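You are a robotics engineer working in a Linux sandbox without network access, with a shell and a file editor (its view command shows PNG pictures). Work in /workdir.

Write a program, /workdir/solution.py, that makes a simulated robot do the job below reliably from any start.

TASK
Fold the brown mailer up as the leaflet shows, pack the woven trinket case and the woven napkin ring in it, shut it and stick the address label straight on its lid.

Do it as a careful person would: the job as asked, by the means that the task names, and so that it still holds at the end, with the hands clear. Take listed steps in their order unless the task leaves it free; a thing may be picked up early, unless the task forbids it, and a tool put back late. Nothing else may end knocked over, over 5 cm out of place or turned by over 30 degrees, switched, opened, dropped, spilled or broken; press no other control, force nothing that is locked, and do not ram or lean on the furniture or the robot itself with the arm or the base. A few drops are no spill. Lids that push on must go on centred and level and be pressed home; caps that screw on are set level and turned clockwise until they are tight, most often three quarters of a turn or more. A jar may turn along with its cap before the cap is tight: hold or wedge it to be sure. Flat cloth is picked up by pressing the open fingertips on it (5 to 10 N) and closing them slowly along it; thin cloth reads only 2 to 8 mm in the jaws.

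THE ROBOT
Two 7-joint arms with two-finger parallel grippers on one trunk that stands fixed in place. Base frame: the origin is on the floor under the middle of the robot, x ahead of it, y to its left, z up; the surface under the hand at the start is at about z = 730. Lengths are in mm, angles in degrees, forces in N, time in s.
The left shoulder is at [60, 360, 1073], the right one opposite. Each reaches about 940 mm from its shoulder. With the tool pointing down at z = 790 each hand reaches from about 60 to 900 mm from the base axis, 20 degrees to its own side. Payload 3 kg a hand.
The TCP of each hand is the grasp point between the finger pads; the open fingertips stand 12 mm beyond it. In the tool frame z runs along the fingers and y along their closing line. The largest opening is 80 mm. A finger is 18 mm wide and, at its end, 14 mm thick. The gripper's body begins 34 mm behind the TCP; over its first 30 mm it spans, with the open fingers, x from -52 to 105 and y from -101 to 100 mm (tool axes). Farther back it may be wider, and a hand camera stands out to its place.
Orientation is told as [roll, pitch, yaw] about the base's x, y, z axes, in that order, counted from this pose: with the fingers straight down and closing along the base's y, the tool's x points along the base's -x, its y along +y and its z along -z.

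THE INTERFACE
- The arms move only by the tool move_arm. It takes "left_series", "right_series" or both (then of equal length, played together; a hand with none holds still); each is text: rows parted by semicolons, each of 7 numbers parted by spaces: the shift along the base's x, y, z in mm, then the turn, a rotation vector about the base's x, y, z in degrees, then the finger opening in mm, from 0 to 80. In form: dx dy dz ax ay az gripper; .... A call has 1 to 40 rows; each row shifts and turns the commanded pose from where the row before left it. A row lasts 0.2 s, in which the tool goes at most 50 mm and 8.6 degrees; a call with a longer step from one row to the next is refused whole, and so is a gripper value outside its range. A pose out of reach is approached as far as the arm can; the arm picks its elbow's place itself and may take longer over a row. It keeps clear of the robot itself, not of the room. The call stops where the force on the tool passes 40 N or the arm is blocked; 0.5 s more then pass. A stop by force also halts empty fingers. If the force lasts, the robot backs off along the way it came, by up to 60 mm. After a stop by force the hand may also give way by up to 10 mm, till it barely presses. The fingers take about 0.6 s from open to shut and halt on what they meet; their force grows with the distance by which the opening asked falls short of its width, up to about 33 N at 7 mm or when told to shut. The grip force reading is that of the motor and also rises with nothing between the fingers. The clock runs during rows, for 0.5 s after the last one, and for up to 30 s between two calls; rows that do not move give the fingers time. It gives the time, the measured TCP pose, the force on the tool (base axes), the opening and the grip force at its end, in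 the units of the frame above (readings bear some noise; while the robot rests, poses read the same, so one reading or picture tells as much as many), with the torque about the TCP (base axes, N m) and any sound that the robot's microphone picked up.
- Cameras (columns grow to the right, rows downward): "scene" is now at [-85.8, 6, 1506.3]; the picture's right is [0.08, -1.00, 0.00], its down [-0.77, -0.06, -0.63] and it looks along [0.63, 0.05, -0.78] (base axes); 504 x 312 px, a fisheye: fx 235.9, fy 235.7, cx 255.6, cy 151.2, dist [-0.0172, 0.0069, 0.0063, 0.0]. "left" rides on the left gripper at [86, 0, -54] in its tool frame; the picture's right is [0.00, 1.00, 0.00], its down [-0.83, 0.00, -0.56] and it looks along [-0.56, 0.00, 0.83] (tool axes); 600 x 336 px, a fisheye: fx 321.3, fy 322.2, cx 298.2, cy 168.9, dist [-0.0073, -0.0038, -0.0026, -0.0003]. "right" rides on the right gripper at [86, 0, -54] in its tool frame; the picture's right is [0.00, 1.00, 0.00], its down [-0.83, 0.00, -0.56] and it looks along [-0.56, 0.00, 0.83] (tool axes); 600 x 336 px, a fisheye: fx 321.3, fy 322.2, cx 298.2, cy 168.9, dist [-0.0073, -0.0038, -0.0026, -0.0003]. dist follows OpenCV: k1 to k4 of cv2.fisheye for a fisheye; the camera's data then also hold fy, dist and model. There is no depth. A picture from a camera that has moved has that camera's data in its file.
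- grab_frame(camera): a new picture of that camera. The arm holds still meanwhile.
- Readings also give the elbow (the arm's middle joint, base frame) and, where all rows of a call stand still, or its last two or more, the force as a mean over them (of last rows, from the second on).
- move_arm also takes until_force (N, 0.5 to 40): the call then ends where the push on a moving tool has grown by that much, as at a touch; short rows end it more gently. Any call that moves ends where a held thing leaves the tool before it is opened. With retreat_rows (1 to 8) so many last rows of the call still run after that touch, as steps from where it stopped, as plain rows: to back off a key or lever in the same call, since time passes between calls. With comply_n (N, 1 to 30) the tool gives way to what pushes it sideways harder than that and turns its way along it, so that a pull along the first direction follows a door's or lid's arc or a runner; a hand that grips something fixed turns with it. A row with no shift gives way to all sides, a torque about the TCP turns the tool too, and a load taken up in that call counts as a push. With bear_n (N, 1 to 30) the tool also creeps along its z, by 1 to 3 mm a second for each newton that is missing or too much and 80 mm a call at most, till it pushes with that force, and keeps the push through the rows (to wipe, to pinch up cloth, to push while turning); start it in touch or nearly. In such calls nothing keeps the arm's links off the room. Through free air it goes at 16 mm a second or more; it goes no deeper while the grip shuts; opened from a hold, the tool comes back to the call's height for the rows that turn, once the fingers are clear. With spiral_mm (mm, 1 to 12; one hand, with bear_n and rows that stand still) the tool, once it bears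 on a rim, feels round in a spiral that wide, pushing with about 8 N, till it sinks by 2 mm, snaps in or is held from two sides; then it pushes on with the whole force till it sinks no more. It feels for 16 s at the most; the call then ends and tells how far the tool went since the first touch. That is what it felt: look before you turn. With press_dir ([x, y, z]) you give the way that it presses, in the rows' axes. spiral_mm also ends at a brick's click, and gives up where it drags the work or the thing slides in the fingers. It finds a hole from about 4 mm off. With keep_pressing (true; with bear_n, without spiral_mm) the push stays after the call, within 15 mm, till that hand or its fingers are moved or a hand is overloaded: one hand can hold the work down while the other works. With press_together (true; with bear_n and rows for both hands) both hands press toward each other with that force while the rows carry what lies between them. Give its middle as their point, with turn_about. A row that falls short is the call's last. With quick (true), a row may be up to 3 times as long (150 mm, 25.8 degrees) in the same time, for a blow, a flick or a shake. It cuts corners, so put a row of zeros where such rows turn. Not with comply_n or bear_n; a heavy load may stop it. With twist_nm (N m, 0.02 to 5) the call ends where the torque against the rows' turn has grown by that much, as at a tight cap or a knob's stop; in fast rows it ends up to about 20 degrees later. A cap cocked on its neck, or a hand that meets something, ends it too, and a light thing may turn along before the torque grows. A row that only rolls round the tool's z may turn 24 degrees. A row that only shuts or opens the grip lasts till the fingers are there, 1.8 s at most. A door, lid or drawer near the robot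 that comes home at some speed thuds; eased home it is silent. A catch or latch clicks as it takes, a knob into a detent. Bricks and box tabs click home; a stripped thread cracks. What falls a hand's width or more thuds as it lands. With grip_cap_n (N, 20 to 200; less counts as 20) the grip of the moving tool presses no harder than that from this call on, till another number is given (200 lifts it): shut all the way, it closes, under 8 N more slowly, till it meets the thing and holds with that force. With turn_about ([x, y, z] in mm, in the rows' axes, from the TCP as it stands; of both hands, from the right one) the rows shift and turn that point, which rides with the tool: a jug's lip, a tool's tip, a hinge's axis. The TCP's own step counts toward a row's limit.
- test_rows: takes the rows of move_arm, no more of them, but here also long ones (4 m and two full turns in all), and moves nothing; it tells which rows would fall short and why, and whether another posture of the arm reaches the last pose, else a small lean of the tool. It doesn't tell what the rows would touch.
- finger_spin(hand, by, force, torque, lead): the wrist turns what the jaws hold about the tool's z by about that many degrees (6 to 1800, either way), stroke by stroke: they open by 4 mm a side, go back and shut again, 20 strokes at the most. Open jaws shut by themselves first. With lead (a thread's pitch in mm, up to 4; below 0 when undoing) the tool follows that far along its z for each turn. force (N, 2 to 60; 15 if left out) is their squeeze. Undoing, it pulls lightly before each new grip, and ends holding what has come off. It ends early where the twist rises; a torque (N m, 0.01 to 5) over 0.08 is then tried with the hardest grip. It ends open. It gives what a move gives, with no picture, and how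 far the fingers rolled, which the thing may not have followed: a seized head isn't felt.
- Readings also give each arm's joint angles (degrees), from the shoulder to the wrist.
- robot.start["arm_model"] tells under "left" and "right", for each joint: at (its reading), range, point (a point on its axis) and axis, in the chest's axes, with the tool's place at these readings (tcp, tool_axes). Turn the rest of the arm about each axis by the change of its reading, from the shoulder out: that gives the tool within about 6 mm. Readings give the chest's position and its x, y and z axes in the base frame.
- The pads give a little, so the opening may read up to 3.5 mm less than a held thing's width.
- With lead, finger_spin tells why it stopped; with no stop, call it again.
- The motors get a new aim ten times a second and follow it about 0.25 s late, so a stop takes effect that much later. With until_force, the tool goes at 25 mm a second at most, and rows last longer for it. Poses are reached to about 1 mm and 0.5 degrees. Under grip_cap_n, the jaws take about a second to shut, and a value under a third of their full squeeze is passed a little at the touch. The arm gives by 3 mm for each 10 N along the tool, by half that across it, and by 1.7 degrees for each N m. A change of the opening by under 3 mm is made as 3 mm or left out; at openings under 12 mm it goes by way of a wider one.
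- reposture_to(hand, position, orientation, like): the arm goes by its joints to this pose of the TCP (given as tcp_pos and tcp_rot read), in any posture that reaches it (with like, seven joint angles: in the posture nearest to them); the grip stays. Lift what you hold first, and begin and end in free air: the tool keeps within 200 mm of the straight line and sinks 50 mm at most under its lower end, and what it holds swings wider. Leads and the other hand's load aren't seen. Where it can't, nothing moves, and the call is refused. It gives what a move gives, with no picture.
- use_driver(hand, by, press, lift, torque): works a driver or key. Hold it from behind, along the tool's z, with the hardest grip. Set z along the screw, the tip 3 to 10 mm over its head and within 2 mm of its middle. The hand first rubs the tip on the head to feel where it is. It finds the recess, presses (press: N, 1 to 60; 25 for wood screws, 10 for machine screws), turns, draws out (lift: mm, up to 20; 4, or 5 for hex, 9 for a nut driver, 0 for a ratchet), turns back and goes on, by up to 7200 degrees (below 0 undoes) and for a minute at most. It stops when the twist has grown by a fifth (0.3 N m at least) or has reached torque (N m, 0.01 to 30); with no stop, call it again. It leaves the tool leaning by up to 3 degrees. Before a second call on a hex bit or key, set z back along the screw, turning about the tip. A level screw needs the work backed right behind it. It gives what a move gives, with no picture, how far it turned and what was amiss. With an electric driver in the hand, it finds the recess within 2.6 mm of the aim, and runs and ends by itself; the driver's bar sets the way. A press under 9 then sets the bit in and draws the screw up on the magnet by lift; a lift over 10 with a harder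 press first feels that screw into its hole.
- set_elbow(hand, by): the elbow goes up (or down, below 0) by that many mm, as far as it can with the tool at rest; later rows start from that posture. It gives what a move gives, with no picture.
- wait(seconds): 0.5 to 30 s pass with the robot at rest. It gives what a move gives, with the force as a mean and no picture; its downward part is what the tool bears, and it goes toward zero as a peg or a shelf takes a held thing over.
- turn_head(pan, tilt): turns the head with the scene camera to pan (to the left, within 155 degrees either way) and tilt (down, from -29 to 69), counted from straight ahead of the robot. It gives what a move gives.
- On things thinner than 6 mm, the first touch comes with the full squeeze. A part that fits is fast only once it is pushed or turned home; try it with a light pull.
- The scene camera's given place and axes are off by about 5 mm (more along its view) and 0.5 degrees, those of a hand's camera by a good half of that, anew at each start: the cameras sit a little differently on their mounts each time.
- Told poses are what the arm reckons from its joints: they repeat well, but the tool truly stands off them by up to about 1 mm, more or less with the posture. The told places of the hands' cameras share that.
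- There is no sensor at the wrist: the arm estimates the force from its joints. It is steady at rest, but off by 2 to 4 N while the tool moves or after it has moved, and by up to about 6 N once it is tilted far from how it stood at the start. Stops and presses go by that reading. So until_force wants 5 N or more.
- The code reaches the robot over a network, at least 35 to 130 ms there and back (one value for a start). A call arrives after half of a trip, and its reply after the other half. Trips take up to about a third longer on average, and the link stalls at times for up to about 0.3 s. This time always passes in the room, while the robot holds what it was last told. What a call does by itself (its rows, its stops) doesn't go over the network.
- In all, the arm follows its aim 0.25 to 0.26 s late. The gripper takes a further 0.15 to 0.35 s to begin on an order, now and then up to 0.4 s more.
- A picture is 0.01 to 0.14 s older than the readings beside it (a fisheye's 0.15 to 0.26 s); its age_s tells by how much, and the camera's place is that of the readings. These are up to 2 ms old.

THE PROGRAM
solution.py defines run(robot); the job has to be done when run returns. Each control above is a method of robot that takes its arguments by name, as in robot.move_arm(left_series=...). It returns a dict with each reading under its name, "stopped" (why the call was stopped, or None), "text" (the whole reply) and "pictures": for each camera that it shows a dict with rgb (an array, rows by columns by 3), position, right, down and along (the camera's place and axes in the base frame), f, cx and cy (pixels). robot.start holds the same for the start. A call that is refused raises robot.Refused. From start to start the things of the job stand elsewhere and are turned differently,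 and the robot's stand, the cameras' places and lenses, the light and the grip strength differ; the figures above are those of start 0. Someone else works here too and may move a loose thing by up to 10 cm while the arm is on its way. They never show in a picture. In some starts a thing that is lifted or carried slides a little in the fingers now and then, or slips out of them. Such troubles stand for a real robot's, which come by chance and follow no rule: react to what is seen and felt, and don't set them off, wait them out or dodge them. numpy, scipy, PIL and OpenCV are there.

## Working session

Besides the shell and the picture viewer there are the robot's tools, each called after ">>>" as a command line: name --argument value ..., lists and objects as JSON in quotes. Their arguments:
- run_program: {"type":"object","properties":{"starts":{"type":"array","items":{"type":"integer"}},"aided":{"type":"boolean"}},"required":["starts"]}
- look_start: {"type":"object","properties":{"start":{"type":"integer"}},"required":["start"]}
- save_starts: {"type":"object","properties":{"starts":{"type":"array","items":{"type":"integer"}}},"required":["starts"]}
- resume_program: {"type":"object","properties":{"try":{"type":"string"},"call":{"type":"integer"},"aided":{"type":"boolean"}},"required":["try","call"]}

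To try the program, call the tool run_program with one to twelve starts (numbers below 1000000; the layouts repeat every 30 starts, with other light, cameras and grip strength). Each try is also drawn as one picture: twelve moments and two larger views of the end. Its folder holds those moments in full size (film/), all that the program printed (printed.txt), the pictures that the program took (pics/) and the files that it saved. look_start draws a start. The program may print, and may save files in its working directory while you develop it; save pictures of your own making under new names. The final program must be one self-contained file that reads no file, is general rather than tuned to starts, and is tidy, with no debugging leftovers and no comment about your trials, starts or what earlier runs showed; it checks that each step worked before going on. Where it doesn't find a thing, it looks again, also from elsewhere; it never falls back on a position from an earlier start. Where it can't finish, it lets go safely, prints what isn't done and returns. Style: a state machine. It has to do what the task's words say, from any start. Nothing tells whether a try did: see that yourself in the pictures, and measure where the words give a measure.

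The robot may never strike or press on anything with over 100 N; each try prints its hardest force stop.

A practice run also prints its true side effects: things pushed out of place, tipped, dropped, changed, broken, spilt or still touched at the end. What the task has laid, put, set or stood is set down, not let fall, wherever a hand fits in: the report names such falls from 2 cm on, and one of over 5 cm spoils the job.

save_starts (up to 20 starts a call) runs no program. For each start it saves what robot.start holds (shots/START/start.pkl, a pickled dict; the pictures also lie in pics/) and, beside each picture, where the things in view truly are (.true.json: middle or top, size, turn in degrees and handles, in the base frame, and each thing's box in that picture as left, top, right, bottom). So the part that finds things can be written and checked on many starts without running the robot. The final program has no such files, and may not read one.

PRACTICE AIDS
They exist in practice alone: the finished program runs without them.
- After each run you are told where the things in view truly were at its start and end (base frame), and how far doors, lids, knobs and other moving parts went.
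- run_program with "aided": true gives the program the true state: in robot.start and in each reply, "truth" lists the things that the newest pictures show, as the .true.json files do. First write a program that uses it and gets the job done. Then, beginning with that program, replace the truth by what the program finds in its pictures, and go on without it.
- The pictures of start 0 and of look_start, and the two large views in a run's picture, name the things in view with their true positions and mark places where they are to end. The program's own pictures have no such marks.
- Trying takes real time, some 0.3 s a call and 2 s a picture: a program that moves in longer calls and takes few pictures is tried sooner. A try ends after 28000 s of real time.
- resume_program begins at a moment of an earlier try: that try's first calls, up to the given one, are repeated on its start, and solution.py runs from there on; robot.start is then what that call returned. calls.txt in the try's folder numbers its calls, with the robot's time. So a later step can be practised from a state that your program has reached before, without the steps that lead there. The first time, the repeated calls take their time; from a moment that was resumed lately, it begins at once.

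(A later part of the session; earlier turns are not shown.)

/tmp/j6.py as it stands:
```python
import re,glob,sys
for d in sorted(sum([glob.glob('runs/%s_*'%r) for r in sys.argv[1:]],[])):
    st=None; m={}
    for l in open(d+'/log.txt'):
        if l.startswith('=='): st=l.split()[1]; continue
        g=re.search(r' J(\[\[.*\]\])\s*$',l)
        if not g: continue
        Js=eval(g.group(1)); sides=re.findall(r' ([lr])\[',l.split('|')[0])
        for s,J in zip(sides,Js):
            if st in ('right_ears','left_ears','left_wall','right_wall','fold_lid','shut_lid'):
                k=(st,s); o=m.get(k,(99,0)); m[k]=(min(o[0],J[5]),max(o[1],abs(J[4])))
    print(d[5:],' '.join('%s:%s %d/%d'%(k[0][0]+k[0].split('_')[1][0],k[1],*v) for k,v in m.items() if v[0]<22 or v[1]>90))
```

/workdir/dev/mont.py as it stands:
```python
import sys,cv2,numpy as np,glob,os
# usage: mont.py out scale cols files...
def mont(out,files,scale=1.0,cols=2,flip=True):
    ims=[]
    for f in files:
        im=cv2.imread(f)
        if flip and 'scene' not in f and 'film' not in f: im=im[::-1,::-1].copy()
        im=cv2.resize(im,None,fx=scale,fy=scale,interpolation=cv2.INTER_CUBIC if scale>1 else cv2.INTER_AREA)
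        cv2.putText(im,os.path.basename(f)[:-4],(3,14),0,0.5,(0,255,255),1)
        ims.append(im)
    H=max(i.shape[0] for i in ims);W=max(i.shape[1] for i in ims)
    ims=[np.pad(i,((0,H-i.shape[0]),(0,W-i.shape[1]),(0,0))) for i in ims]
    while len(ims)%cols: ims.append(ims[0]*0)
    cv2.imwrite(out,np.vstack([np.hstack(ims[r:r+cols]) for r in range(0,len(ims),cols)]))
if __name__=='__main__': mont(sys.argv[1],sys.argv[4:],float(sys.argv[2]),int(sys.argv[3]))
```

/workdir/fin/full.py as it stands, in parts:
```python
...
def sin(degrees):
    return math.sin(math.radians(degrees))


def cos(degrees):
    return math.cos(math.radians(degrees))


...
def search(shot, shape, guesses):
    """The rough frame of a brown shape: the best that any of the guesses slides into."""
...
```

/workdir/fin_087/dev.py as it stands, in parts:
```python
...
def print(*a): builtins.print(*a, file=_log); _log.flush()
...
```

```bash
cd /workdir; fin/S 088 200; python3 /tmp/j6.py 088; awk '/== fold_lid/{f=1} f' runs/088_start40/log.txt | grep -v "^   ease" | cut -c1-260 | head -75
```

```text
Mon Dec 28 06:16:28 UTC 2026
## runs/088_start34
The mailer is packed and labelled.
END t690 label[509,6,788,-96,3] mailer[508,30,731,-96,0] Lwing=91 Ltop=87 lid=92 Rwing=93 Rtop=93 tuck=88 ring[500,-19,743,-110,0] case[505,63,744,51,0]
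## runs/088_start40
331 t555 shut_lid l[-9,-42,72] g62.2 F[0,2,4] |  !! stopped in row 2 (left hand): the force on the tool passed its limit at 41 N 
shut_lid: stopped in row 2 (left hand): the force on the tool passed its limit at 41 N 
351 t590 shut_lid l[-10,-40,77] g62.2 F[1,2,2] |  !! stopped in row 7 (left hand): the force on the tool passed its limit at 44 N 
shut_lid: stopped in row 7 (left hand): the force on the tool passed its limit at 44 N 
371 t623 shut_lid l[-10,-40,77] g62.2 F[1,0,2] |  !! stopped in row 8 (left hand): the force on the tool passed its limit at 45 N 
shut_lid: stopped in row 8 (left hand): the force on the tool passed its limit at 45 N 
390 t654 shut_lid l[-10,-41,78] g62.0 F[-2,2,3] |  !! stopped in row 8 (left hand): the force on the tool passed its limit at 47 N 
shut_lid: stopped in row 8 (left hand): the force on the tool passed its limit at 47 N 
409 t686 shut_lid l[-10,-39,77] g62.2 F[1,3,2] |  !! stopped in row 8 (left hand): the force on the tool passed its limit at 44 N 
shut_lid: stopped in row 8 (left hand): the force on the tool passed its limit at 44 N 
Not done: shutting the lid, sticking the label on
END t695 label[467,-346,805,-70,0] mailer[450,185,731,-93,0] Lwing=92 Ltop=90 lid=44 Rwing=89 Rtop=89 tuck=81 ring[436,127,743,0,0] case[444,236,744,-112,0]
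## runs/088_start56
The mailer is packed and labelled.
END t684 label[496,27,788,-92,3] mailer[494,56,731,-93,0] Lwing=91 Ltop=86 lid=92 Rwing=89 Rtop=91 tuck=88 ring[486,4,743,70,0] case[487,87,744,70,0]
## runs/088_start57
276 t460 feel_down l[0,3,14] g71.7 F[1,-2,1] | !! the left forearm leant on something, up to 20 N  J[[4,38,-1,116,2,26,2]]
277 t462 pick l[-1,3,15] g54.2 F[1,1,3] |  !! the left forearm leant on something, up to 25 N  J[[4,38,-1,116,1,25,2]]
278 t463 carry l[0,0,40] g54.2 F[-1,1,1] | case[641,328,766,-32,0] !! the left forearm leant on something, up to 17 N  J[[4,34,-1,118,1,28,2]]
The mailer is packed and labelled.
END t720 label[518,132,788,-90,3] mailer[513,160,731,-90,0] Lwing=91 Ltop=85 lid=92 Rwing=89 Rtop=91 tuck=88 ring[505,107,743,146,0] case[499,189,744,-31,0]
## runs/088_start58
The mailer is packed and labelled.
END t757 label[505,98,788,-91,3] mailer[501,122,731,-91,0] Lwing=91 Ltop=90 lid=92 Rwing=95 Rtop=91 tuck=88 ring[495,76,743,148,0] case[492,152,744,28,0]
## runs/088_start60
pack: the trinket case slipped out
pack: the trinket case slipped out
The mailer is packed and labelled.
END t747 label[476,-17,788,-96,3] mailer[471,10,731,-96,0] Lwing=91 Ltop=91 lid=92 Rwing=92 Rtop=92 tuck=88 ring[461,-42,743,39,0] case[464,39,744,-162,0]
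## runs/088_start61
make_room: the jaws missed the trinket case
The mailer is packed and labelled.
END t797 label[488,69,788,-89,3] mailer[485,92,731,-89,0] Lwing=91 Ltop=89 lid=92 Rwing=93 Rtop=91 tuck=88 ring[479,46,743,-122,0] case[475,122,744,-154,0]
## runs/088_start69
The mailer is packed and labelled.
END t724 label[506,114,788,-89,3] mailer[500,140,731,-90,0] Lwing=92 Ltop=91 lid=92 Rwing=94 Rtop=91 tuck=88 ring[494,93,743,93,0] case[490,171,744,98,0]
088_start34 re:r 9/113 re:l 0/18 le:r 2/36 le:l 1/110 lw:l 14/71 lw:r -5/14 rw:l -6/24 rw:r 3/72 fl:r 13/163 fl:l 7/70 sl:l 10/100
088_start40 re:r 12/110 re:l -3/22 le:r 10/23 le:l -2/96 lw:l 10/61 lw:r 1/10 rw:l -4/31 rw:r 11/82 fl:r 8/164 fl:l 6/84 sl:l 11/133
088_start56 re:r 11/112 re:l 1/15 le:r 3/21 le:l 1/109 lw:l 16/75 lw:r -4/16 rw:l -6/24 rw:r 3/62 fl:r 12/159 fl:l 7/72 sl:l 13/102
088_start57 re:r 12/110 re:l -2/14 le:r 10/24 le:l -2/98 lw:l 11/60 lw:r 0/8 rw:l -4/30 rw:r 10/74 fl:r 8/164 fl:l 6/69 sl:l 16/120
088_start58 re:r 12/112 re:l -3/19 le:r 8/22 le:l -2/99 lw:l 11/62 lw:r -2/6 rw:l -5/30 rw:r 8/78 fl:r 10/164 fl:l 6/68 sl:l 17/114
088_start60 re:r 8/119 re:l -2/25 le:r -2/25 le:l -2/118 lw:l 12/84 lw:r -10/20 rw:l -10/28 rw:r -2/82 fl:r 17/157 fl:l 4/87 sl:l 8/96
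088_start61 re:r 14/115 re:l -4/15 le:r 6/21 le:l -3/106 lw:l 11/70 lw:r -4/14 rw:l -8/31 rw:r 6/80 fl:r 12/164 fl:l 4/68 sl:l 16/109
088_start69 re:r 12/108 re:l -3/15 le:r 12/24 le:l -2/94 lw:l 10/59 lw:r 2/11 rw:l -3/30 rw:r 13/80 fl:r 8/163 fl:l 6/70 sl:l 18/117
== fold_lid call 275 t460 cpu9 [ 11  -5  16 141   2  44  26] [ -18  -10    8  138    2   52 -101]
276 t462 fold_lid r[260,19,191] g79.9 F[0,-1,4] |   J[[3,6,23,136,20,33,-80]]
277 t464 untwist r[261,20,190] g79.9 F[-3,-2,3] |   J[[29,6,-3,136,25,34,-84]]
278 t467 hold_fron l[-148,-62,147] g19.5 F[0,1,-1] |   J[[24,-9,-16,162,19,21,-100]]
279 t469 untwist l[-147,-61,147] g19.5 F[-1,2,0] |   J[[-10,-9,21,161,32,24,-108]]
280 test every row is in reach
281 t470 hold_fron l[-77,-52,83] g19.5 F[-2,0,1] |   J[[-5,9,24,155,23,15,-94]]
282 t471 hold_fron l[-68,-52,34] g19.5 F[-1,2,1] |   J[[-3,20,22,153,21,6,-93]]
283 t472 hold_fron l[-68,-52,34] g2.7 F[-1,1,1] | case[491,177,744,-108,0]  J[[-3,20,22,153,21,6,-93]]
284 t473 hold_fron l[-68,-51,34] g2.7 F[-1,2,3] |   J[[-3,20,22,153,21,6,-92]]
285 t476 fold_lid r[114,102,106] g40.0 F[-1,0,4] |   J[[12,39,16,108,80,44,-136]]
286 t478 fold_lid r[65,50,100] g40.0 F[0,-1,2] | mailer[502,154,732,-89,0] Rwing=122 ring[496,107,744,4,0]  J[[16,38,20,111,88,38,-140]]
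287 t480 fold_lid r[59,52,96] g4.6 F[0,0,5] | Rwing=172  J[[16,39,20,110,88,38,-140]]
288 t481 fold_lid r[59,52,96] g4.6 F[1,-2,10] |   J[[16,39,20,110,87,38,-140]]
289 t482 let_go l[-69,-52,33] g39.8 F[0,1,0] |   J[[-3,20,22,153,21,6,-92]]
290 t483 let_go l[-80,-51,101] g39.8 F[1,2,0] |   J[[-8,5,26,155,24,18,-94]]
291 t484 fold_lid l[-190,-52,172] g39.8 F[-2,1,0] |   J[[-15,-11,17,157,23,35,-108]]
292 t487 untwist l[-190,-51,172] g39.8 F[-1,1,0] |   J[[-38,-13,41,156,32,38,-114]]
293 t489 untwist l[-190,-51,172] g39.8 F[-1,0,0] |   J[[-55,-18,58,155,40,41,-120]]
294 test every row is in reach
295 t491 fold_lid l[-115,101,106] g39.8 F[-1,0,0] |   J[[-59,51,56,122,24,43,-123]]
296 t494 fold_lid l[-64,49,100] g39.9 F[-4,-2,0] | Lwing=141  J[[-61,50,61,133,28,33,-126]]
297 t496 fold_lid l[-61,53,97] g5.6 F[-8,-1,7] | Lwing=172 case[493,180,744,-109,0]  J[[-60,51,60,132,28,33,-126]]
298 t499 fold_lid l[-150,44,135] g31.6 F[0,0,0] | Lwing=93  J[[-73,42,62,133,26,46,-126]]
299 t502 fold_lid l[-9,109,197] g43.5 F[0,1,0] |   J[[-27,23,49,118,-23,49,-54]]
300 t505 fold_lid l[-10,47,161] g43.7 F[-4,0,4] | tuck=86  J[[-30,18,52,131,-23,40,-52]]
301 t508 fold_lid l[-10,41,140] g38.6 F[-3,0,6] | tuck=102  J[[-20,45,45,97,-13,88,-58]]
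302 t510 fold_lid r[150,44,135] g31.8 F[0,-1,4] | Rwing=104  J[[8,27,18,122,84,45,-141]]
303 t513 fold_lid r[103,0,109] g49.8 F[-3,0,4] |   J[[56,27,-11,119,164,10,-160]]
304 t514 fold_lid r[76,31,108] g49.8 F[-2,-1,3] |   J[[58,32,-13,110,154,8,-148]]
305 t516 fold_lid r[87,31,108] g49.8 F[-3,-1,2] | mailer[506,154,731,-89,0] lid=3 Rwing=89 ring[499,108,743,4,0]  J[[60,32,-16,113,152,10,-146]]
306 t518 fold_lid r[178,-9,149] g49.8 F[-3,-1,2] |   J[[66,15,-25,132,148,14,-147]]
307 t520 fold_lid r[260,20,190] g49.8 F[-4,0,2] |   J[[53,6,-27,136,29,36,-87]]
   fit 309 TRAY ['right'] q0.89 [507.1 156.2 -89.4] moved [-7.   7.1  0.3] err [-1.2  1.1 -0.4]
310 t523 fold_lid l[-10,37,136] g31.6 F[-2,-1,7] | mailer[510,159,731,-89,0] tuck=119 ring[503,112,743,4,0] case[499,184,744,-107,0]  J[[-22,40,46,105,-15,78,-58]]
   fit 312 TRAY ['right'] q0.89 [511.3 160.1 -89.6] moved [-6.9  4.3 -0.2] err [-1.1  1.3 -0.6]
313 t527 fold_lid l[-10,25,132] g32.1 F[-1,-1,5] | mailer[503,162,731,-89,0] back=91 tuck=129 ring[496,115,743,3,0] case[494,188,744,-108,0]  J[[-26,34,49,115,-18,66,-57]]
   fit 315 TRAY ['right'] q0.84 [504.5 163.9 -90.2] moved [-6.8 -6.8 -0.6] err [-1.9  1.5 -1.2]
316 t530 fold_lid l[-11,14,126] g30.9 F[-1,1,5] | mailer[487,166,731,-90,0] tuck=134 ring[481,118,743,3,0] case[481,192,744,-108,0]  J[[-30,27,51,126,-19,53,-56]]
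   fit 318 TRAY ['right'] q0.83 [489.1 167.6 -90.6] moved [ -6.6 -15.5  -0.5] err [-1.6  2.1 -0.6]
319 t534 fold_lid l[-10,4,119] g31.2 F[0,2,6] | mailer[475,170,731,-90,0] lid=15 ring[468,122,743,2,0] case[468,197,744,-109,0]  J[[-32,18,52,139,-22,36,-53]]
   fit 321 TRAY ['right'] q0.85 [476.4 171.7 -91. ] moved [ -7.  -12.8  -0.4] err [-1.7  1.4 -1. ]
322 t538 fold_lid l[-10,-6,109] g31.4 F[0,2,5] | mailer[462,174,731,-91,0] lid=26 tuck=139 ring[455,125,743,2,0] case[456,202,744,-109,0]  J[[-27,12,46,150,-33,19,-42]]
   fit 324 TRAY ['right'] q0.73 [462.4 175.8 -91.2] moved [ -6.9 -14.   -0.1] err [-1.8  0.4 -0.2]
325 t543 fold_lid l[-10,-16,95] g31.4 F[3,1,6] | mailer[449,178,731,-91,0] lid=42 ring[444,125,743,2,0] case[444,207,744,-110,0]  J[[-12,11,26,151,-84,8,4]]
== shut_lid call 325 t543 cpu11 [-12  11  26 151 -84   8   4] [ 53   6 -26 136  29  36 -87]
   fit 327 TRAY ['right'] q0.77 [449.9 179.8 -91.2] moved [ -6.7 -12.6  -0. ] err [-1.8  0.9 -0.2]
328 t548 shut_lid l[-10,-23,79] g31.5 F[0,1,4] | mailer[439,181,731,-91,0] lid=59 ring[434,124,743,0,0] case[436,213,744,-110,0]  J[[-11,12,31,152,-128,19,53]]
329 t552 shut_lid l[-9,-42,78] g62.2 F[1,1,3] | mailer[436,181,731,-91,0] lid=67 tuck=104 ring[430,122,743,0,0] case[432,213,744,-109,0]  J[[-27,11,47,157,-29,17,-44]]
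330 t554 shut_lid l[-9,-43,71] g61.5 F[-1,-4,36] | lid=74 tuck=101  J[[-22,13,40,157,-37,14,-37]]
331 t555 shut_lid l[-9,-42,72] g62.2 F[0,2,4] |  !! stopped in row 2 (left hand): the force on the tool passed its limit at 41 N (the readings are from after the stop); the commanded pose is now the measured one  J[[-21,12,40,157,-38,14,-36]]
shut_lid: stopped in row 2 (left hand): the force on the tool passed its limit at 41 N (the readings are from after the stop); the commanded pose is now the measured one
332 t556 withdraw l[-9,-42,71] g77.0 F[0,1,3] | mailer[440,181,731,-92,0] case[436,213,744,-110,0]  J[[-22,12,40,157,-37,14,-37]]
333 test every row is in reach
334 t558 rise l[-9,-43,227] g77.0 F[-2,2,-2] | mailer[431,181,731,-92,0] lid=42 tuck=82 ring[423,123,743,-1,0] case[427,214,744,-111,0]  J[[-19,-28,48,156,28,46,-85]]
335 t559 withdraw r[286,77,190] g64.8 F[-3,0,4] |   J[[53,6,-26,136,29,36,-87]]
336 test every row is in reach
337 t560 rise r[286,77,228] g64.8 F[-2,1,1] |   J[[52,2,-27,135,23,40,-82]]
== retake_lid call 337 t560 cpu11 [-19 -28  48 156  28  46 -85] [ 52   2 -27 135  23  40 -82]
338 t563 retake_li l[-260,20,189] g77.0 F[0,1,1] r[260,20,190] g64.8 F[-2,-2,3] |   J[[-33,-6,19,148,23,45,-124],[56,0,-23,144,26,30,-78]]
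339 t565 untwist r[260,20,190] g64.8 F[-2,-2,3] |   J[[56,0,-23,144,26,30,-78]]
   fit 342 TRAY ['left', 'right'] q0.63 [431.9 177.9 -92.5] moved [ -0.8 -17.9  -1.3] err [ 3.   1.1 -0.5]
343 t568 retake_li l[-9,16,162] g79.9 F[1,1,0] |   J[[-24,-5,49,151,7,32,-73]]
344 t574 retake_li l[-10,-29,110] g79.9 F[0,3,0] |   J[[-23,0,50,159,1,21,-66]]
345 t577 retake_li l[-11,-4,111] g30.9 F[1,1,1] | mailer[450,181,731,-93,0] lid=48 tuck=92 ring[442,123,743,-1,0] case[447,214,744,-110,0]  J[[-24,3,47,157,-12,18,-58]]
346 t580 retake_li l[-10,-16,94] g30.9 F[0,3,1] | lid=60 tuck=85  J[[-9,8,24,155,-90,7,10]]
== shut_lid call 346 t580 cpu11 [ -9   8  24 155 -90   7  10] [ 56   0 -23 144  26  30 -78]
   fit 348 TRAY ['right'] q0.42 [437.3 183.5 -93. ] moved [-5.8  5.1 -0.5] err [ -2.  -14.8  -1. ]
349 t585 shut_lid l[-10,-22,77] g30.9 F[0,2,1] | mailer[453,180,732,-92,0] lid=71  J[[-10,10,31,154,-131,19,56]]
350 t588 shut_lid l[-10,-41,79] g62.3 F[2,1,6] | mailer[445,180,731,-92,0] lid=74 tuck=81 ring[436,122,744,0,1] case[442,216,744,-110,0]  J[[-26,8,47,160,-24,15,-48]]
351 t590 shut_lid l[-10,-40,77] g62.2 F[1,2,2] |  !! stopped in row 7 (left hand): the force on the tool passed its limit at 44 N (the readings are from after the stop); the commanded pose is now the measured one  J[[-21,8,42,161,-32,12,-42]]
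shut_lid: stopped in row 7 (left hand): the force on the tool passed its limit at 44 N (the readings are from after the stop); the commanded pose is now the measured one
352 t591 withdraw l[-10,-41,77] g77.1 F[0,0,2] |   J[[-22,8,42,161,-31,12,-42]]
353 test every row is in reach
354 t593 rise l[-10,-41,227] g77.1 F[1,3,0] | mailer[435,182,731,-92,0] lid=43 ring[426,123,743,0,0] case[431,218,744,-110,0]  J[[-12,-30,43,158,27,45,-84]]
```

View /workdir/runs/088_start57/film.png

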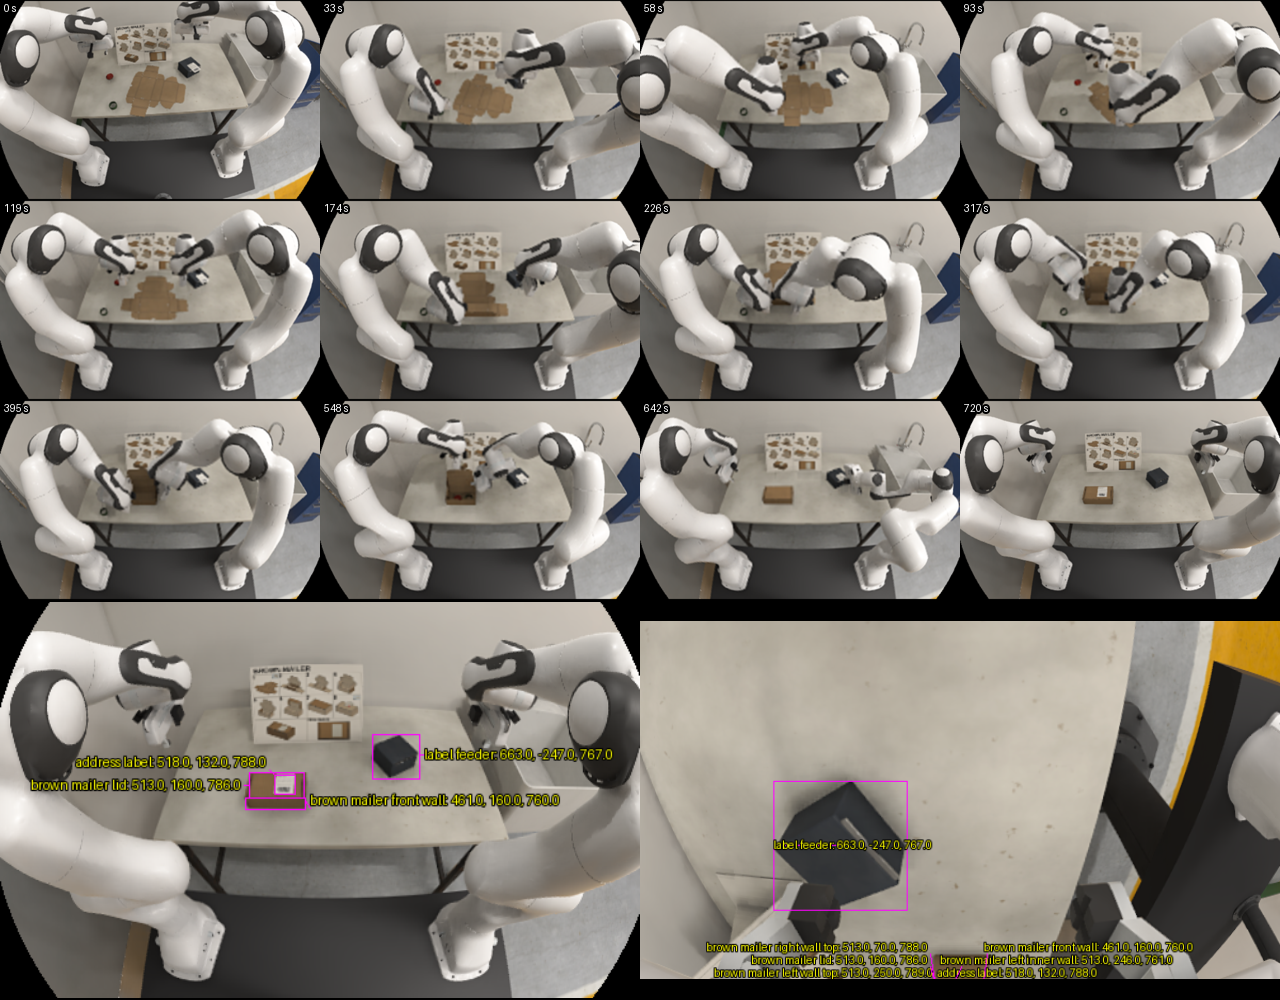

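```bash
cd /workdir; awk '/== pack/{f=1} /== fold_lid/{f=0} f' runs/088_start57/log.txt | cut -c1-220 | head -70; cat fin/p5.py; grep -n "Thing" -A3 fin/p[12].py | head -40
```

```text
== pack call 266 t444 cpu13 [-38  12  53 157  -4   9 -72] [ -19  -10    9  138    2   52 -101]
267 t448 locate l[0,-20,227] g79.8 F[0,0,1] |   J[[-60,-42,84,135,49,61,-7]]
268 t450 untwist l[0,-20,228] g79.8 F[0,0,0] |   J[[-29,-6,57,139,7,45,23]]
269 t452 untwist l[0,-20,228] g79.8 F[0,1,0] |   J[[14,-4,13,139,1,44,28]]
   fit 271 TRAY ['left'] q0.99 [504.  134.3 -89.2] moved [ 3.3 -0.9  0.3] err [ 2.7  1.  -0.2]
   thing 271 trinket case None err None
   thing 271 napkin ring None err None
272 t456 pick l[-1,0,101] g71.7 F[0,0,0] |   J[[4,26,-1,119,1,34,3]]
   thing 274 trinket case [646.7 328.3] err [ 2.7 -2.7]
275 t459 pick l[0,0,32] g71.7 F[1,-1,0] |   J[[4,35,-1,117,1,28,2]]
276 t460 feel_down l[0,3,14] g71.7 F[1,-2,1] | front=89 !! the left forearm leant on something, up to 20 N  J[[4,38,-1,116,2,26,2]]
277 t462 pick l[-1,3,15] g54.2 F[1,1,3] |  !! the left forearm leant on something, up to 25 N  J[[4,38,-1,116,1,25,2]]
278 t463 carry l[0,0,40] g54.2 F[-1,1,1] | case[641,328,766,-32,0] !! the left forearm leant on something, up to 17 N  J[[4,34,-1,118,1,28,2]]
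279 t468 carry l[-26,-25,80] g54.2 F[1,0,0] | case[473,160,807,-31,0]  J[[21,15,4,144,-4,21,29]]
   fit 281 TRAY ['left'] q0.77 [504.3 134.  -89.3] moved [ 0.3  0.3 -0.1] err [ 3.   1.3 -0.3]
282 t470 carry l[-26,-8,45] g54.2 F[0,0,1] | case[490,160,771,-31,0]  J[[20,22,3,140,-4,18,29]]
283 t473 feel_down l[-27,-8,17] g54.2 F[0,-1,2] | case[490,161,744,-31,0] !! touch  J[[21,27,3,139,-5,14,29]]
284 t474 set_down l[-27,-8,17] g61.2 F[0,-1,2] |   J[[21,27,3,139,-5,14,29]]
285 t475 let_up l[-27,-8,41] g61.2 F[1,0,0] |   J[[21,23,3,140,-4,17,29]]
286 t476 set_down l[-27,-8,101] g61.2 F[0,0,-2] |   J[[20,13,5,142,-3,25,27]]
== pack call 286 t476 cpu13 [ 20  13   5 142  -3  25  27] [ -18  -10    9  138    2   52 -101]
287 t478 locate l[0,-20,227] g80.0 F[0,-1,1] |   J[[20,-3,8,139,1,45,28]]
   fit 289 TRAY ['left'] q0.98 [504.3 134.1 -89.1] moved [-0.1 -0.1  0.2] err [ 2.9  1.2 -0.1]
   thing 289 trinket case [492.5 158.7] err [ 2.5 -2.3]
   thing 289 napkin ring None err None
290 t482 pick l[-22,0,101] g21.6 F[1,0,0] |   J[[6,-5,-14,168,-4,17,-5]]
291 t484 untwist l[-22,0,100] g21.6 F[1,0,0] |   J[[-11,-4,4,168,1,16,-8]]
   thing 293 napkin ring [393.1 377.1] err [ 2.1 -2.9]
294 t486 pick l[-22,0,32] g21.6 F[-1,0,0] |   J[[-12,13,2,165,-11,2,2]]
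295 t488 feel_down l[-22,0,11] g21.6 F[1,-1,1] |   J[[-9,18,-1,163,-12,-2,2]]
296 t489 pick l[-22,0,11] g5.2 F[1,-1,1] | ring[393,377,741,147,0]  J[[-9,18,-1,163,-12,-2,2]]
297 t490 carry l[-22,0,40] g5.2 F[0,0,0] | ring[393,377,770,147,0]  J[[-14,11,4,165,-11,4,1]]
298 t493 carry l[23,-25,80] g5.2 F[1,-2,0] | ring[480,88,810,147,0]  J[[14,18,15,139,-12,24,40]]
   fit 300 TRAY ['left'] q0.75 [503.8 134.1 -89.1] moved [-0.  -0.5  0. ] err [ 2.9  0.8 -0.1]
301 t496 carry l[23,-9,45] g5.2 F[0,0,1] | ring[496,88,775,147,0]  J[[15,25,12,135,-15,21,42]]
302 t499 feel_down l[23,-8,14] g5.3 F[0,0,1] | ring[497,88,744,147,0] !! touch  J[[17,30,10,134,-17,17,43]]
303 t500 set_down l[23,-8,14] g13.3 F[0,0,1] |   J[[17,30,10,134,-17,17,43]]
304 t502 let_up l[23,-8,38] g13.3 F[0,-1,1] |   J[[16,26,12,135,-16,20,42]]
305 t502 set_down l[23,-9,97] g13.3 F[0,0,1] |   J[[13,17,16,137,-10,27,38]]
== pack call 305 t502 cpu14 [ 13  17  16 137 -10  27  38] [ -18  -10    8  138    2   52 -101]
306 t505 locate l[0,-20,228] g80.0 F[0,0,0] |   J[[10,-3,18,139,2,44,27]]
   fit 308 TRAY ['left'] q0.99 [504.5 133.7 -89.2] moved [ 0.4  0.6 -0.1] err [ 2.3  1.4 -0.2]
   thing 308 trinket case [492.7 158.7] err [ 2.7 -2.3]
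   thing 308 napkin ring [500.1  84.3] err [ 3.1 -3.7]

# ---------------------------------------------------------------- planning

MIDDLE = 35.0               # v of the point about which the blank sweeps the least room
NEAREST = 320.0             # the arms work on the front wall well from this x of the floor on
LEFT_SHOULDER = vec(60, 360)
FAR = 415.0                 # beyond this x the arm may not reach to swing the floor over
HAND_BODY = np.vstack([grid((-25, 25), np.linspace(-101, 101, 9), (-34, -95)),
                       grid((-52, 62, 105), (-22, 22), (-50, -95))])


def hand_points(poses):
    """Points on the outside of a hand in each of the poses."""
    def points(gap):
        return np.vstack([HAND_BODY, grid((-9, 9), (-gap / 2 - 16, gap / 2 + 16), [TIP])])

    return np.vstack([at + points(gap) @ axes.T for at, axes, gap in poses])


def swept(legs):
    """Points that either hand passes through in a motion."""
    poses = [each for leg in legs for each in leg.poses]
    points = hand_points(in_rows(poses[0], Leg(poses, 30, 15)))
    return np.vstack([points, points * (-1, 1, 1)])


OUTLINE = np.vstack([BLANK.points[::7], grid((-165, 165), (-85, 85), [0])])
FLAPS = np.vstack([grid(np.linspace(-213, 213, 18), np.linspace(-55, 55, 5), (0, 60)),
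                   grid(np.linspace(-140, 140, 12), (80, 110, 140), (0, 60))])
SHUTTING_ROOM = np.vstack([*map(swept, (fold_wing(), square_wing(), fold_tuck())),
                           hand_points([presser_pose(90, 88), presser_pose(36, 58)])])
FOLDING_ROOM = np.vstack([
    *map(swept, (fold_back_ear(), fold_front_ear(), straighten_back_wall(), roll_flap_over(),
                 [Leg([wedge_pose(250, 90), wedge_pose(230, 12)]), *raise_flap()])),
    SHUTTING_ROOM])
KEPT_BARE = np.vstack([FLAPS, grid(np.linspace(-130, 130, 12), np.linspace(-130, 310, 19), [0]),
                       FOLDING_ROOM[FOLDING_ROOM[:, 2] < 34]])


def gap_to_block(points, low, high):
    return np.maximum(low - points, points - high).max(-1).min()


def shortfall(have, want):
    return max(0.0, want - have)


def cramp(mailer, reach):
    """How much nearer than reach to its shoulder the left hand holds the front wall."""
    held = mailer.to_base(FRONT_HINGE - LIFT_U * U)
    return shortfall(np.linalg.norm(held[:2] - LEFT_SHOULDER), reach)


def glide(start, goal):
    """Frames that take the blank from start to goal, turning it about its middle."""
    first, last = (frame.moved(0, MIDDLE).origin[:2] for frame in (start, goal))
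    turn = wrap(goal.yaw - start.yaw)
    count = math.ceil(max(np.linalg.norm(last - first), abs(turn) * 2.9, 1) / 12)
    return [Frame(*first + (last - first) * share, start.yaw + turn * share).moved(0, -MIDDLE)
            for share in np.linspace(0, 1, count + 1)[1:]]


def passed(frames, points=OUTLINE):
    return np.vstack([frame.to_base(points) for frame in frames])


class Table:
    """What stands where on the table, and where there is room."""

    def __init__(self, edge, left):
        self.edge, self.left = edge, left
        self.leaflet = None
        self.label = None
        self.things = {}

    def clearance(self, points):
        """How far points keep from the feeder, the leaning leaflet and the robot's stand."""
        x, y, z = points.T
        foot, middle = self.leaflet or (self.edge + 400, y)
        leaflet = 0.8 * (foot + np.minimum(0.73 * (z - TABLE), 170) - x)
        return min(gap_to_block(self.label.to_local(points), *FEEDER),
                   np.maximum(leaflet, abs(y - middle) - 230).min(),
                   np.maximum(x - 175, z - TABLE - 20).min())

    def in_the_way(self, points, margin=8):
        return [thing for thing, place in self.things.items()
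                if np.linalg.norm(points[:, :2] - place, axis=1).min() < thing.radius + margin]

    def busy(self, mailer, brink, work):
        """Points that the blank or the hands will pass over."""
        return np.vstack([passed([mailer, *self.way(mailer, brink.moved(0, 40))]),
                          passed(self.way(mailer, brink)),
                          passed([brink, *glide(brink, work)], FLAPS), work.to_base(KEPT_BARE)])

    def at_brink(self, mailer, brink):
        overhang = self.edge - mailer.to_base((-LIFT_U, FRONT_EDGE, 0))[0]
        return 9 <= overhang <= 45 and mailer.x >= NEAREST - 10 and mailer.near(brink, 20, 6)

    def places(self):
        spots = grid(np.arange(max(self.edge + 110, 420), 620, 15), np.arange(-30, 271, 15))
        return [Frame(x, y, SQUARE) for x, y in spots]

    def work_place(self):
        """Where the hands have room to fold the mailer."""
        def cost(frame):
            return (20 * shortfall(self.clearance(frame.to_base(FOLDING_ROOM)), 20)
                    + 0.6 * abs(frame.x - 500) + 0.3 * abs(frame.y) + 2 * cramp(frame, 400)
                    + 15 * len(self.in_the_way(frame.to_base(KEPT_BARE))))

        return min(self.places(), key=cost)

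    def shutting_place(self, work):
        """Where the left arm swings the lid aslant and far enough off to keep its wrist bent."""
        def cost(frame):
            way = glide(work, frame)
            return (20 * shortfall(self.clearance(frame.to_base(SHUTTING_ROOM)), 20)
                    + 20 * shortfall(self.clearance(passed(way, TRAY.points[::5])), 40)
                    + cramp(frame, 410) + 2 * shortfall(135, frame.y)
                    + (0 if frame is work else 40 + 2.4 * len(way)))

        return min([work, *self.places()], key=cost)

    def brink_place(self, mailer, work):
        """Where the blank's front edge stands out over the table's, to get a finger under it."""
        def cost(frame):
            points = np.vstack([frame.to_base(OUTLINE), passed([frame, *glide(frame, work)], FLAPS)])
            return (20 * shortfall(self.clearance(points), 20)
                    + 0.2 * abs(frame.y - mailer.y) + 0.2 * abs(frame.y - work.y)
                    + (0.2 if self.edge < FAR else 2) * shortfall(frame.y, 60)
                    + cramp(frame, 360) + 30 * len(self.in_the_way(points)))

        x = self.edge - FRONT_EDGE
        x -= np.clip(x - NEAREST, 13, 24)
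        return min((Frame(x, y, SQUARE) for y in range(-60, 61, 15)), key=cost)

    def way(self, start, goal):
        """The blank's way to a goal: straight, or by a spot where it has room to turn."""
        def by(x, y):
            before, after = (Frame(x, y, end.yaw).moved(0, -MIDDLE) for end in (start, goal))
            return glide(start, before) + glide(before, after) + glide(after, goal)

        def cost(frames):
            return len(frames) + 3 * shortfall(self.clearance(passed(frames)), wanted)

        wanted = min(15, self.clearance(start.to_base(OUTLINE)))
        spots = grid(np.arange(130, 270, 30) + self.edge, np.arange(-100, 151, 25))
        return min([glide(start, goal), *(by(*spot) for spot in spots)], key=cost)

    def stroke(self, mailer, brink):
        """The blank's next frames toward the brink, and a corner and a stance for each hand.

        Two fingers in the back corners pull it true; turning takes two opposite corners.
        """
        close = mailer.near(brink, 60, 10)
        frames = (glide if close else self.way)(mailer, brink.moved(0, -3))
        nooks = NOOK * [(-1, 1, 1), (1, 1, 1)]
        pushes = [before.to_local(after.to_base(nooks))[:, 1] - NOOK[1]
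                  for before, after in zip([mailer] + frames, frames)]
        if np.maximum(pushes, 0).sum(0).max() < 3 and abs(mailer.offset(brink)[2]) < 30:
            cost, holds = self.nook_holds([mailer] + frames, (-1, 1), (1, 1))
            if cost < 300 or close:
                return frames, holds
        frames = self.way(mailer, brink.moved(0, 40))
        turn = abs(mailer.offset(brink)[2])
        most = 1 + turn / max(1, math.ceil(turn / 48))
        frames = [frame for frame in frames if abs(mailer.offset(frame)[2]) <= most]
        plans = []
        for parts, corner in itertools.product((1, 2, 3), grid((-1, 1), (-1, 1))):
            part = frames[:math.ceil(len(frames) / parts)]
            cost, holds = self.nook_holds([mailer] + part, corner, -corner)
            plans.append((cost + 45 * parts, part, holds))
        return min(plans, key=lambda plan: plan[0])[1:]

    def nook_holds(self, frames, left, right):
        """What it costs to have the hands in two corners, and how they best stand there."""
        frames = frames[:-1:3] + frames[-1:]
        apart = min((frame.to_base(NOOK * (*left, 0)) - frame.to_base(NOOK * (*right, 0)))[1]
                    for frame in frames)
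        total, holds = 4 * shortfall(apart, 60), {}
        for side, corner in zip((-1, 1), (left, right)):
            outward = 90 - 90 * side
            stances = grid(outward + side * np.arange(-150, 106, 15), (0, 15, 24))
            costs = [self.stance_cost(frames, corner, stance, left[1] != right[1])
                     + abs(stance[0] - outward) / 3 for stance in stances]
            total, holds[side] = total + min(costs), (corner, stances[np.argmin(costs)])
        return total, holds

    def stance_cost(self, frames, corner, stance, turning):
        """A hand needs room; in turning, fingers that lie across the corner slip off its ear."""
        poses = [nook_pose(frame, corner, stance, 12, 1) for frame in frames]
        room = self.clearance(ROOM.to_base(hand_points(poses)))
        closing = [ROOM.axes @ poses[0].axes[:, 1] @ frame.axes for frame in frames]
        across = max(-u * v * corner[0] * corner[1] for u, v, _ in closing) if turning else 0
        inward = max((-(ROOM.axes @ upright(stance[0])[:, 0] @ frame.axes)[:2] * corner).max()
                     for frame in frames)
        return (10 * shortfall(room, 22) + 800 * shortfall(0.25, across)
                + stance[1] * (2 + 20 * shortfall(0.35, inward)))

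    def tray_place(self, tray, thing):
        """Where the tray must stand so that its lid is not in the wrist's way to a thing."""
        u, v, _ = tray.to_local((*self.things[thing], 0))
        shifts = np.arange(0, u + 230, 10) if -175 < u < 40 and v > -60 else []
        places = [tray.moved(shift) for shift in shifts]
        free = [place for place in places if self.clearance(place.to_base(TRAY.points)) > 45]
        return free[-1] if free else tray

    def hand_room(self, thing, place, camera, tray=None):
        """How much room the left hand has to grip a thing, with its camera that way."""
        tips = grip_pose(thing, (0, 0, 10), camera, thing.opening)
        points = Frame(*place, SQUARE).to_base(hand_points([tips]))
        low = points[points[:, 2] < TABLE + 30, :2]
        return min([self.clearance(points)]
                   + [np.linalg.norm(low - at, axis=1).min() - other.radius
                      for other, at in self.things.items() if other != thing]
                   + ([gap_to_block(tray.to_local(points), *TRAY_BLOCK)] if tray else []))

    def grip_camera(self, thing, tray):
        def cost(camera):
            room = self.hand_room(thing, self.things[thing], camera, tray)
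            return 10 * shortfall(room, 15) + abs(camera + 90) / 3

        return min(range(-210, -59, 15), key=cost)

    def parking_place(self, thing, busy):
        """The nearest spot on the table that is well clear of the busy points."""
        def cost(place):
            apart = np.linalg.norm(busy[:, :2] - place, axis=1).min() - thing.radius
            return (20 * shortfall(apart, 25) + 0.2 * np.linalg.norm(place - self.things[thing])
                    + 20 * shortfall(self.hand_room(thing, place, -90), 25))

        return min(grid(np.arange(max(self.edge + 60, 360), 740, 20),
                        np.arange(200, self.left - 69, 20)), key=cost)
fin/p1.py:174:Thing = namedtuple("Thing", "name colour radius height grip opening held spot")
fin/p1.py:175:CASE = Thing("trinket case", "red", 28.0, 22.0, 0, 72, (48, 60), -26)
fin/p1.py:176:RING = Thing("napkin ring", "green", 25.5, 21.0, 22, 22, (2, 11), 45)
fin/p1.py-177-THINGS = (CASE, RING)
fin/p1.py-178-
```

```bash
cd /workdir; ls runs/088_start40/pics/*.png | tail -32 | tr '\n' ' '; awk '/== pack/{f=1} /== fold_lid/{f=0} f' runs/088_start40/log.txt | cut -c1-150 | tail -42; for r in runs/08[5678]_*; do grep "^END" $r/log.txt | python3 -c "
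import sys,re,math
l=sys.stdin.read()
g=lambda n:(lambda m:m and eval(m.group(1)))(re.search(n+r'(\[[^]]*\])',l))
m,r,c=g('mailer'),g('ring'),g('case')
def loc(p):
    a=math.radians(m[3]); dx,dy=p[0]-m[0],p[1]-m[1]; return round(dx*math.cos(a)+dy*math.sin(a)),round(-dx*math.sin(a)+dy*math.cos(a))
print('$r'[5:],loc(r),loc(c),end=' | ')"; done
```

```text
runs/088_start40/pics/109_right.png runs/088_start40/pics/136_right.png runs/088_start40/pics/149_left.png runs/088_start40/pics/174_left.png runs/088_start40/pics/182_left.png runs/088_start40/pics/232_right.png runs/088_start40/pics/275_left.png runs/088_start40/pics/279_left.png runs/088_start40/pics/286_left.png runs/088_start40/pics/296_left.png runs/088_start40/pics/300_left.png runs/088_start40/pics/308_left.png runs/088_start40/pics/317_left.png runs/088_start40/pics/353_right.png runs/088_start40/pics/356_right.png runs/088_start40/pics/360_right.png runs/088_start40/pics/363_right.png runs/088_start40/pics/366_right.png runs/088_start40/pics/369_right.png runs/088_start40/pics/372_right.png runs/088_start40/pics/387_left.png runs/088_start40/pics/388_right.png runs/088_start40/pics/394_right.png runs/088_start40/pics/408_left.png runs/088_start40/pics/409_right.png runs/088_start40/pics/415_right.png runs/088_start40/pics/428_left.png runs/088_start40/pics/429_right.png runs/088_start40/pics/435_right.png runs/088_start40/pics/448_left.png runs/088_start40/pics/449_right.png runs/088_start40/pics/455_right.png    thing 235 trinket case None err None
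   thing 235 napkin ring None err None
236 t407 pick l[0,0,100] g71.7 F[0,2,0] |   J[[2,26,-2,121,2,34,-1]]
237 t408 untwist l[0,0,100] g71.7 F[0,1,1] |   J[[-10,26,10,120,-7,34,5]]
   thing 239 trinket case [641.1 358.2] err [ 3.1 -2.8]
240 t410 pick l[0,0,33] g71.7 F[0,1,2] |   J[[-8,35,8,119,-9,27,6]]
241 t412 feel_down l[0,0,9] g71.7 F[-1,2,2] |   J[[-8,38,7,118,-10,25,7]]
242 t414 pick l[0,0,10] g53.8 F[-1,2,2] |   J[[-8,38,7,118,-10,25,7]]
243 t415 carry l[0,0,40] g53.8 F[-1,2,0] | case[638,359,771,-109,0]  J[[-8,34,8,119,-9,28,6]]
244 t420 carry l[-27,-24,79] g53.8 F[-1,-1,-1] | case[472,177,811,-108,0]  J[[7,14,15,146,-11,21,32]]
   fit 246 TRAY ['left'] q0.80 [498.9 150.  -89.8] moved [ 0.2 -0.9 -0. ] err [3.  0.9 0.2]
247 t422 carry l[-26,-8,44] g53.8 F[0,0,1] | case[488,177,776,-108,0]  J[[9,22,12,142,-15,17,34]]
248 t425 feel_down l[-26,-8,13] g53.8 F[1,0,2] | case[488,177,745,-108,0] !! touch  J[[10,27,10,140,-19,14,38]]
249 t426 set_down l[-26,-8,13] g60.8 F[0,0,1] |   J[[10,27,10,140,-19,14,38]]
250 t427 let_up l[-26,-7,37] g60.8 F[2,1,0] |   J[[8,23,12,141,-17,16,36]]
251 t428 set_down l[-26,-8,97] g60.8 F[0,2,2] |   J[[4,13,18,143,-10,24,31]]
== pack call 251 t428 cpu9 [  4  13  18 143 -10  24  31] [ -18  -10    8  138    2   52 -101]
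252 t430 locate l[0,-20,228] g79.7 F[0,1,0] |   J[[4,-6,22,141,3,44,24]]
253 t431 untwist l[0,-20,228] g79.7 F[1,1,0] |   J[[12,-5,14,141,2,44,25]]
   fit 255 TRAY ['left'] q0.99 [499.9 149.9 -89.7] moved [0.1 1.  0.1] err [2.1 1.9 0.3]
   thing 255 trinket case [491.7 174.8] err [ 3.7 -2.2]
   thing 255 napkin ring None err None
256 t435 pick l[-23,0,100] g22.3 F[1,2,0] |   J[[2,-6,-11,170,-4,16,-5]]
257 t437 untwist l[-22,0,100] g22.3 F[1,0,1] |   J[[-14,-6,8,170,3,16,-9]]
   thing 259 napkin ring [382.6 378.2] err [ 2.6 -1.8]
260 t439 pick l[-22,0,33] g22.3 F[0,2,2] |   J[[-13,12,2,166,-15,2,4]]
261 t441 feel_down l[-22,0,9] g22.3 F[-2,0,2] |   J[[-9,18,-3,165,-16,-3,5]]
262 t442 pick l[-22,0,9] g5.3 F[-2,0,2] | ring[382,378,741,3,0]  J[[-9,18,-3,165,-16,-3,5]]
263 t443 carry l[-22,0,40] g5.2 F[-1,1,-1] | ring[382,378,771,3,0]  J[[-15,10,4,167,-14,3,3]]
264 t446 carry l[22,-25,80] g5.2 F[0,1,1] | ring[475,105,812,3,0]  J[[9,17,18,142,-14,23,39]]
   fit 266 TRAY ['left'] q0.78 [499.  150.  -89.6] moved [-0.1 -1.   0.1] err [2.  1.  0.4]
267 t449 carry l[23,-8,45] g5.3 F[1,1,0] | ring[491,105,777,3,0]  J[[10,24,16,138,-19,20,43]]
268 t452 feel_down l[22,-8,13] g5.3 F[0,1,1] | ring[492,105,745,3,0] !! touch  J[[12,29,12,136,-22,16,45]]
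269 t453 set_down l[22,-8,13] g13.2 F[0,1,0] |   J[[12,29,12,136,-22,16,45]]
270 t454 let_up l[22,-8,37] g13.2 F[0,2,-1] |   J[[10,26,15,137,-20,19,43]]
271 t455 set_down l[22,-8,97] g13.2 F[0,2,0] |   J[[6,16,21,139,-13,26,38]]
== pack call 271 t455 cpu9 [  6  16  21 139 -13  26  38] [ -18  -10    8  138    2   52 -101]
272 t457 locate l[0,-20,228] g79.7 F[0,1,0] |   J[[3,-6,24,141,3,44,25]]
273 t458 untwist l[0,-20,228] g79.7 F[0,0,0] |   J[[11,-5,16,141,2,44,26]]
   fit 275 TRAY ['left'] q0.98 [500.  149.2 -89.8] moved [ 0.8  1.  -0.2] err [2.8 2.  0.2]
   thing 275 trinket case [491.7 174.5] err [ 2.7 -2.5]
   thing 275 napkin ring [495.7 101. ] err [ 3.7 -4. ]
085_start35 (45, -7) (-31, -11) | 085_start36 (49, -11) (-31, -13) | 085_start37 (51, -6) (-31, -10) | 085_start52 (-188, 226) (-180, 145) | 085_start62 (56, -8) (-28, -9) | 085_start63 (48, -5) (-31, -11) | 086_start37 (51, -7) (-28, -8) | 086_start42 (47, -5) (-31, -10) | 086_start43 (-235, 293) (-132, 298) | 086_start45 (49, -7) (-35, -11) | 086_start52 (49, -7) (-29, -9) | 086_start62 (55, -5) (-28, -5) | 087_start38 (52, -10) (-27, -10) | 087_start39 (52, -9) (-29, -8) | 087_start43 (51, -3) (-29, -10) | 087_start44 (51, -8) (-33, -9) | 087_start46 (48, -6) (-34, -9) | 087_start50 (51, -7) (-29, -13) | 087_start51 (53, -8) (-28, -11) | 087_start55 (46, -7) (-31, -10) | 088_start34 (50, -3) (-33, -6) | 088_start40 (59, -11) (-51, -9) | 088_start56 (52, -5) (-31, -9) | 088_start57 (53, -8) (-29, -14) | 088_start58 (46, -5) (-30, -10) | 088_start60 (53, -5) (-28, -10) | 088_start61 (46, -7) (-30, -9) | 088_start69 (47, -6) (-31, -10) | 
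```

```bash
cd /workdir; P=runs/088_start40/pics; python3 dev/mont.py pics/a.png 1.1 2 $P/317_left.png $P/366_right.png $P/372_right.png $P/388_right.png $P/387_left.png $P/394_right.png
```

```text
(no output)
```

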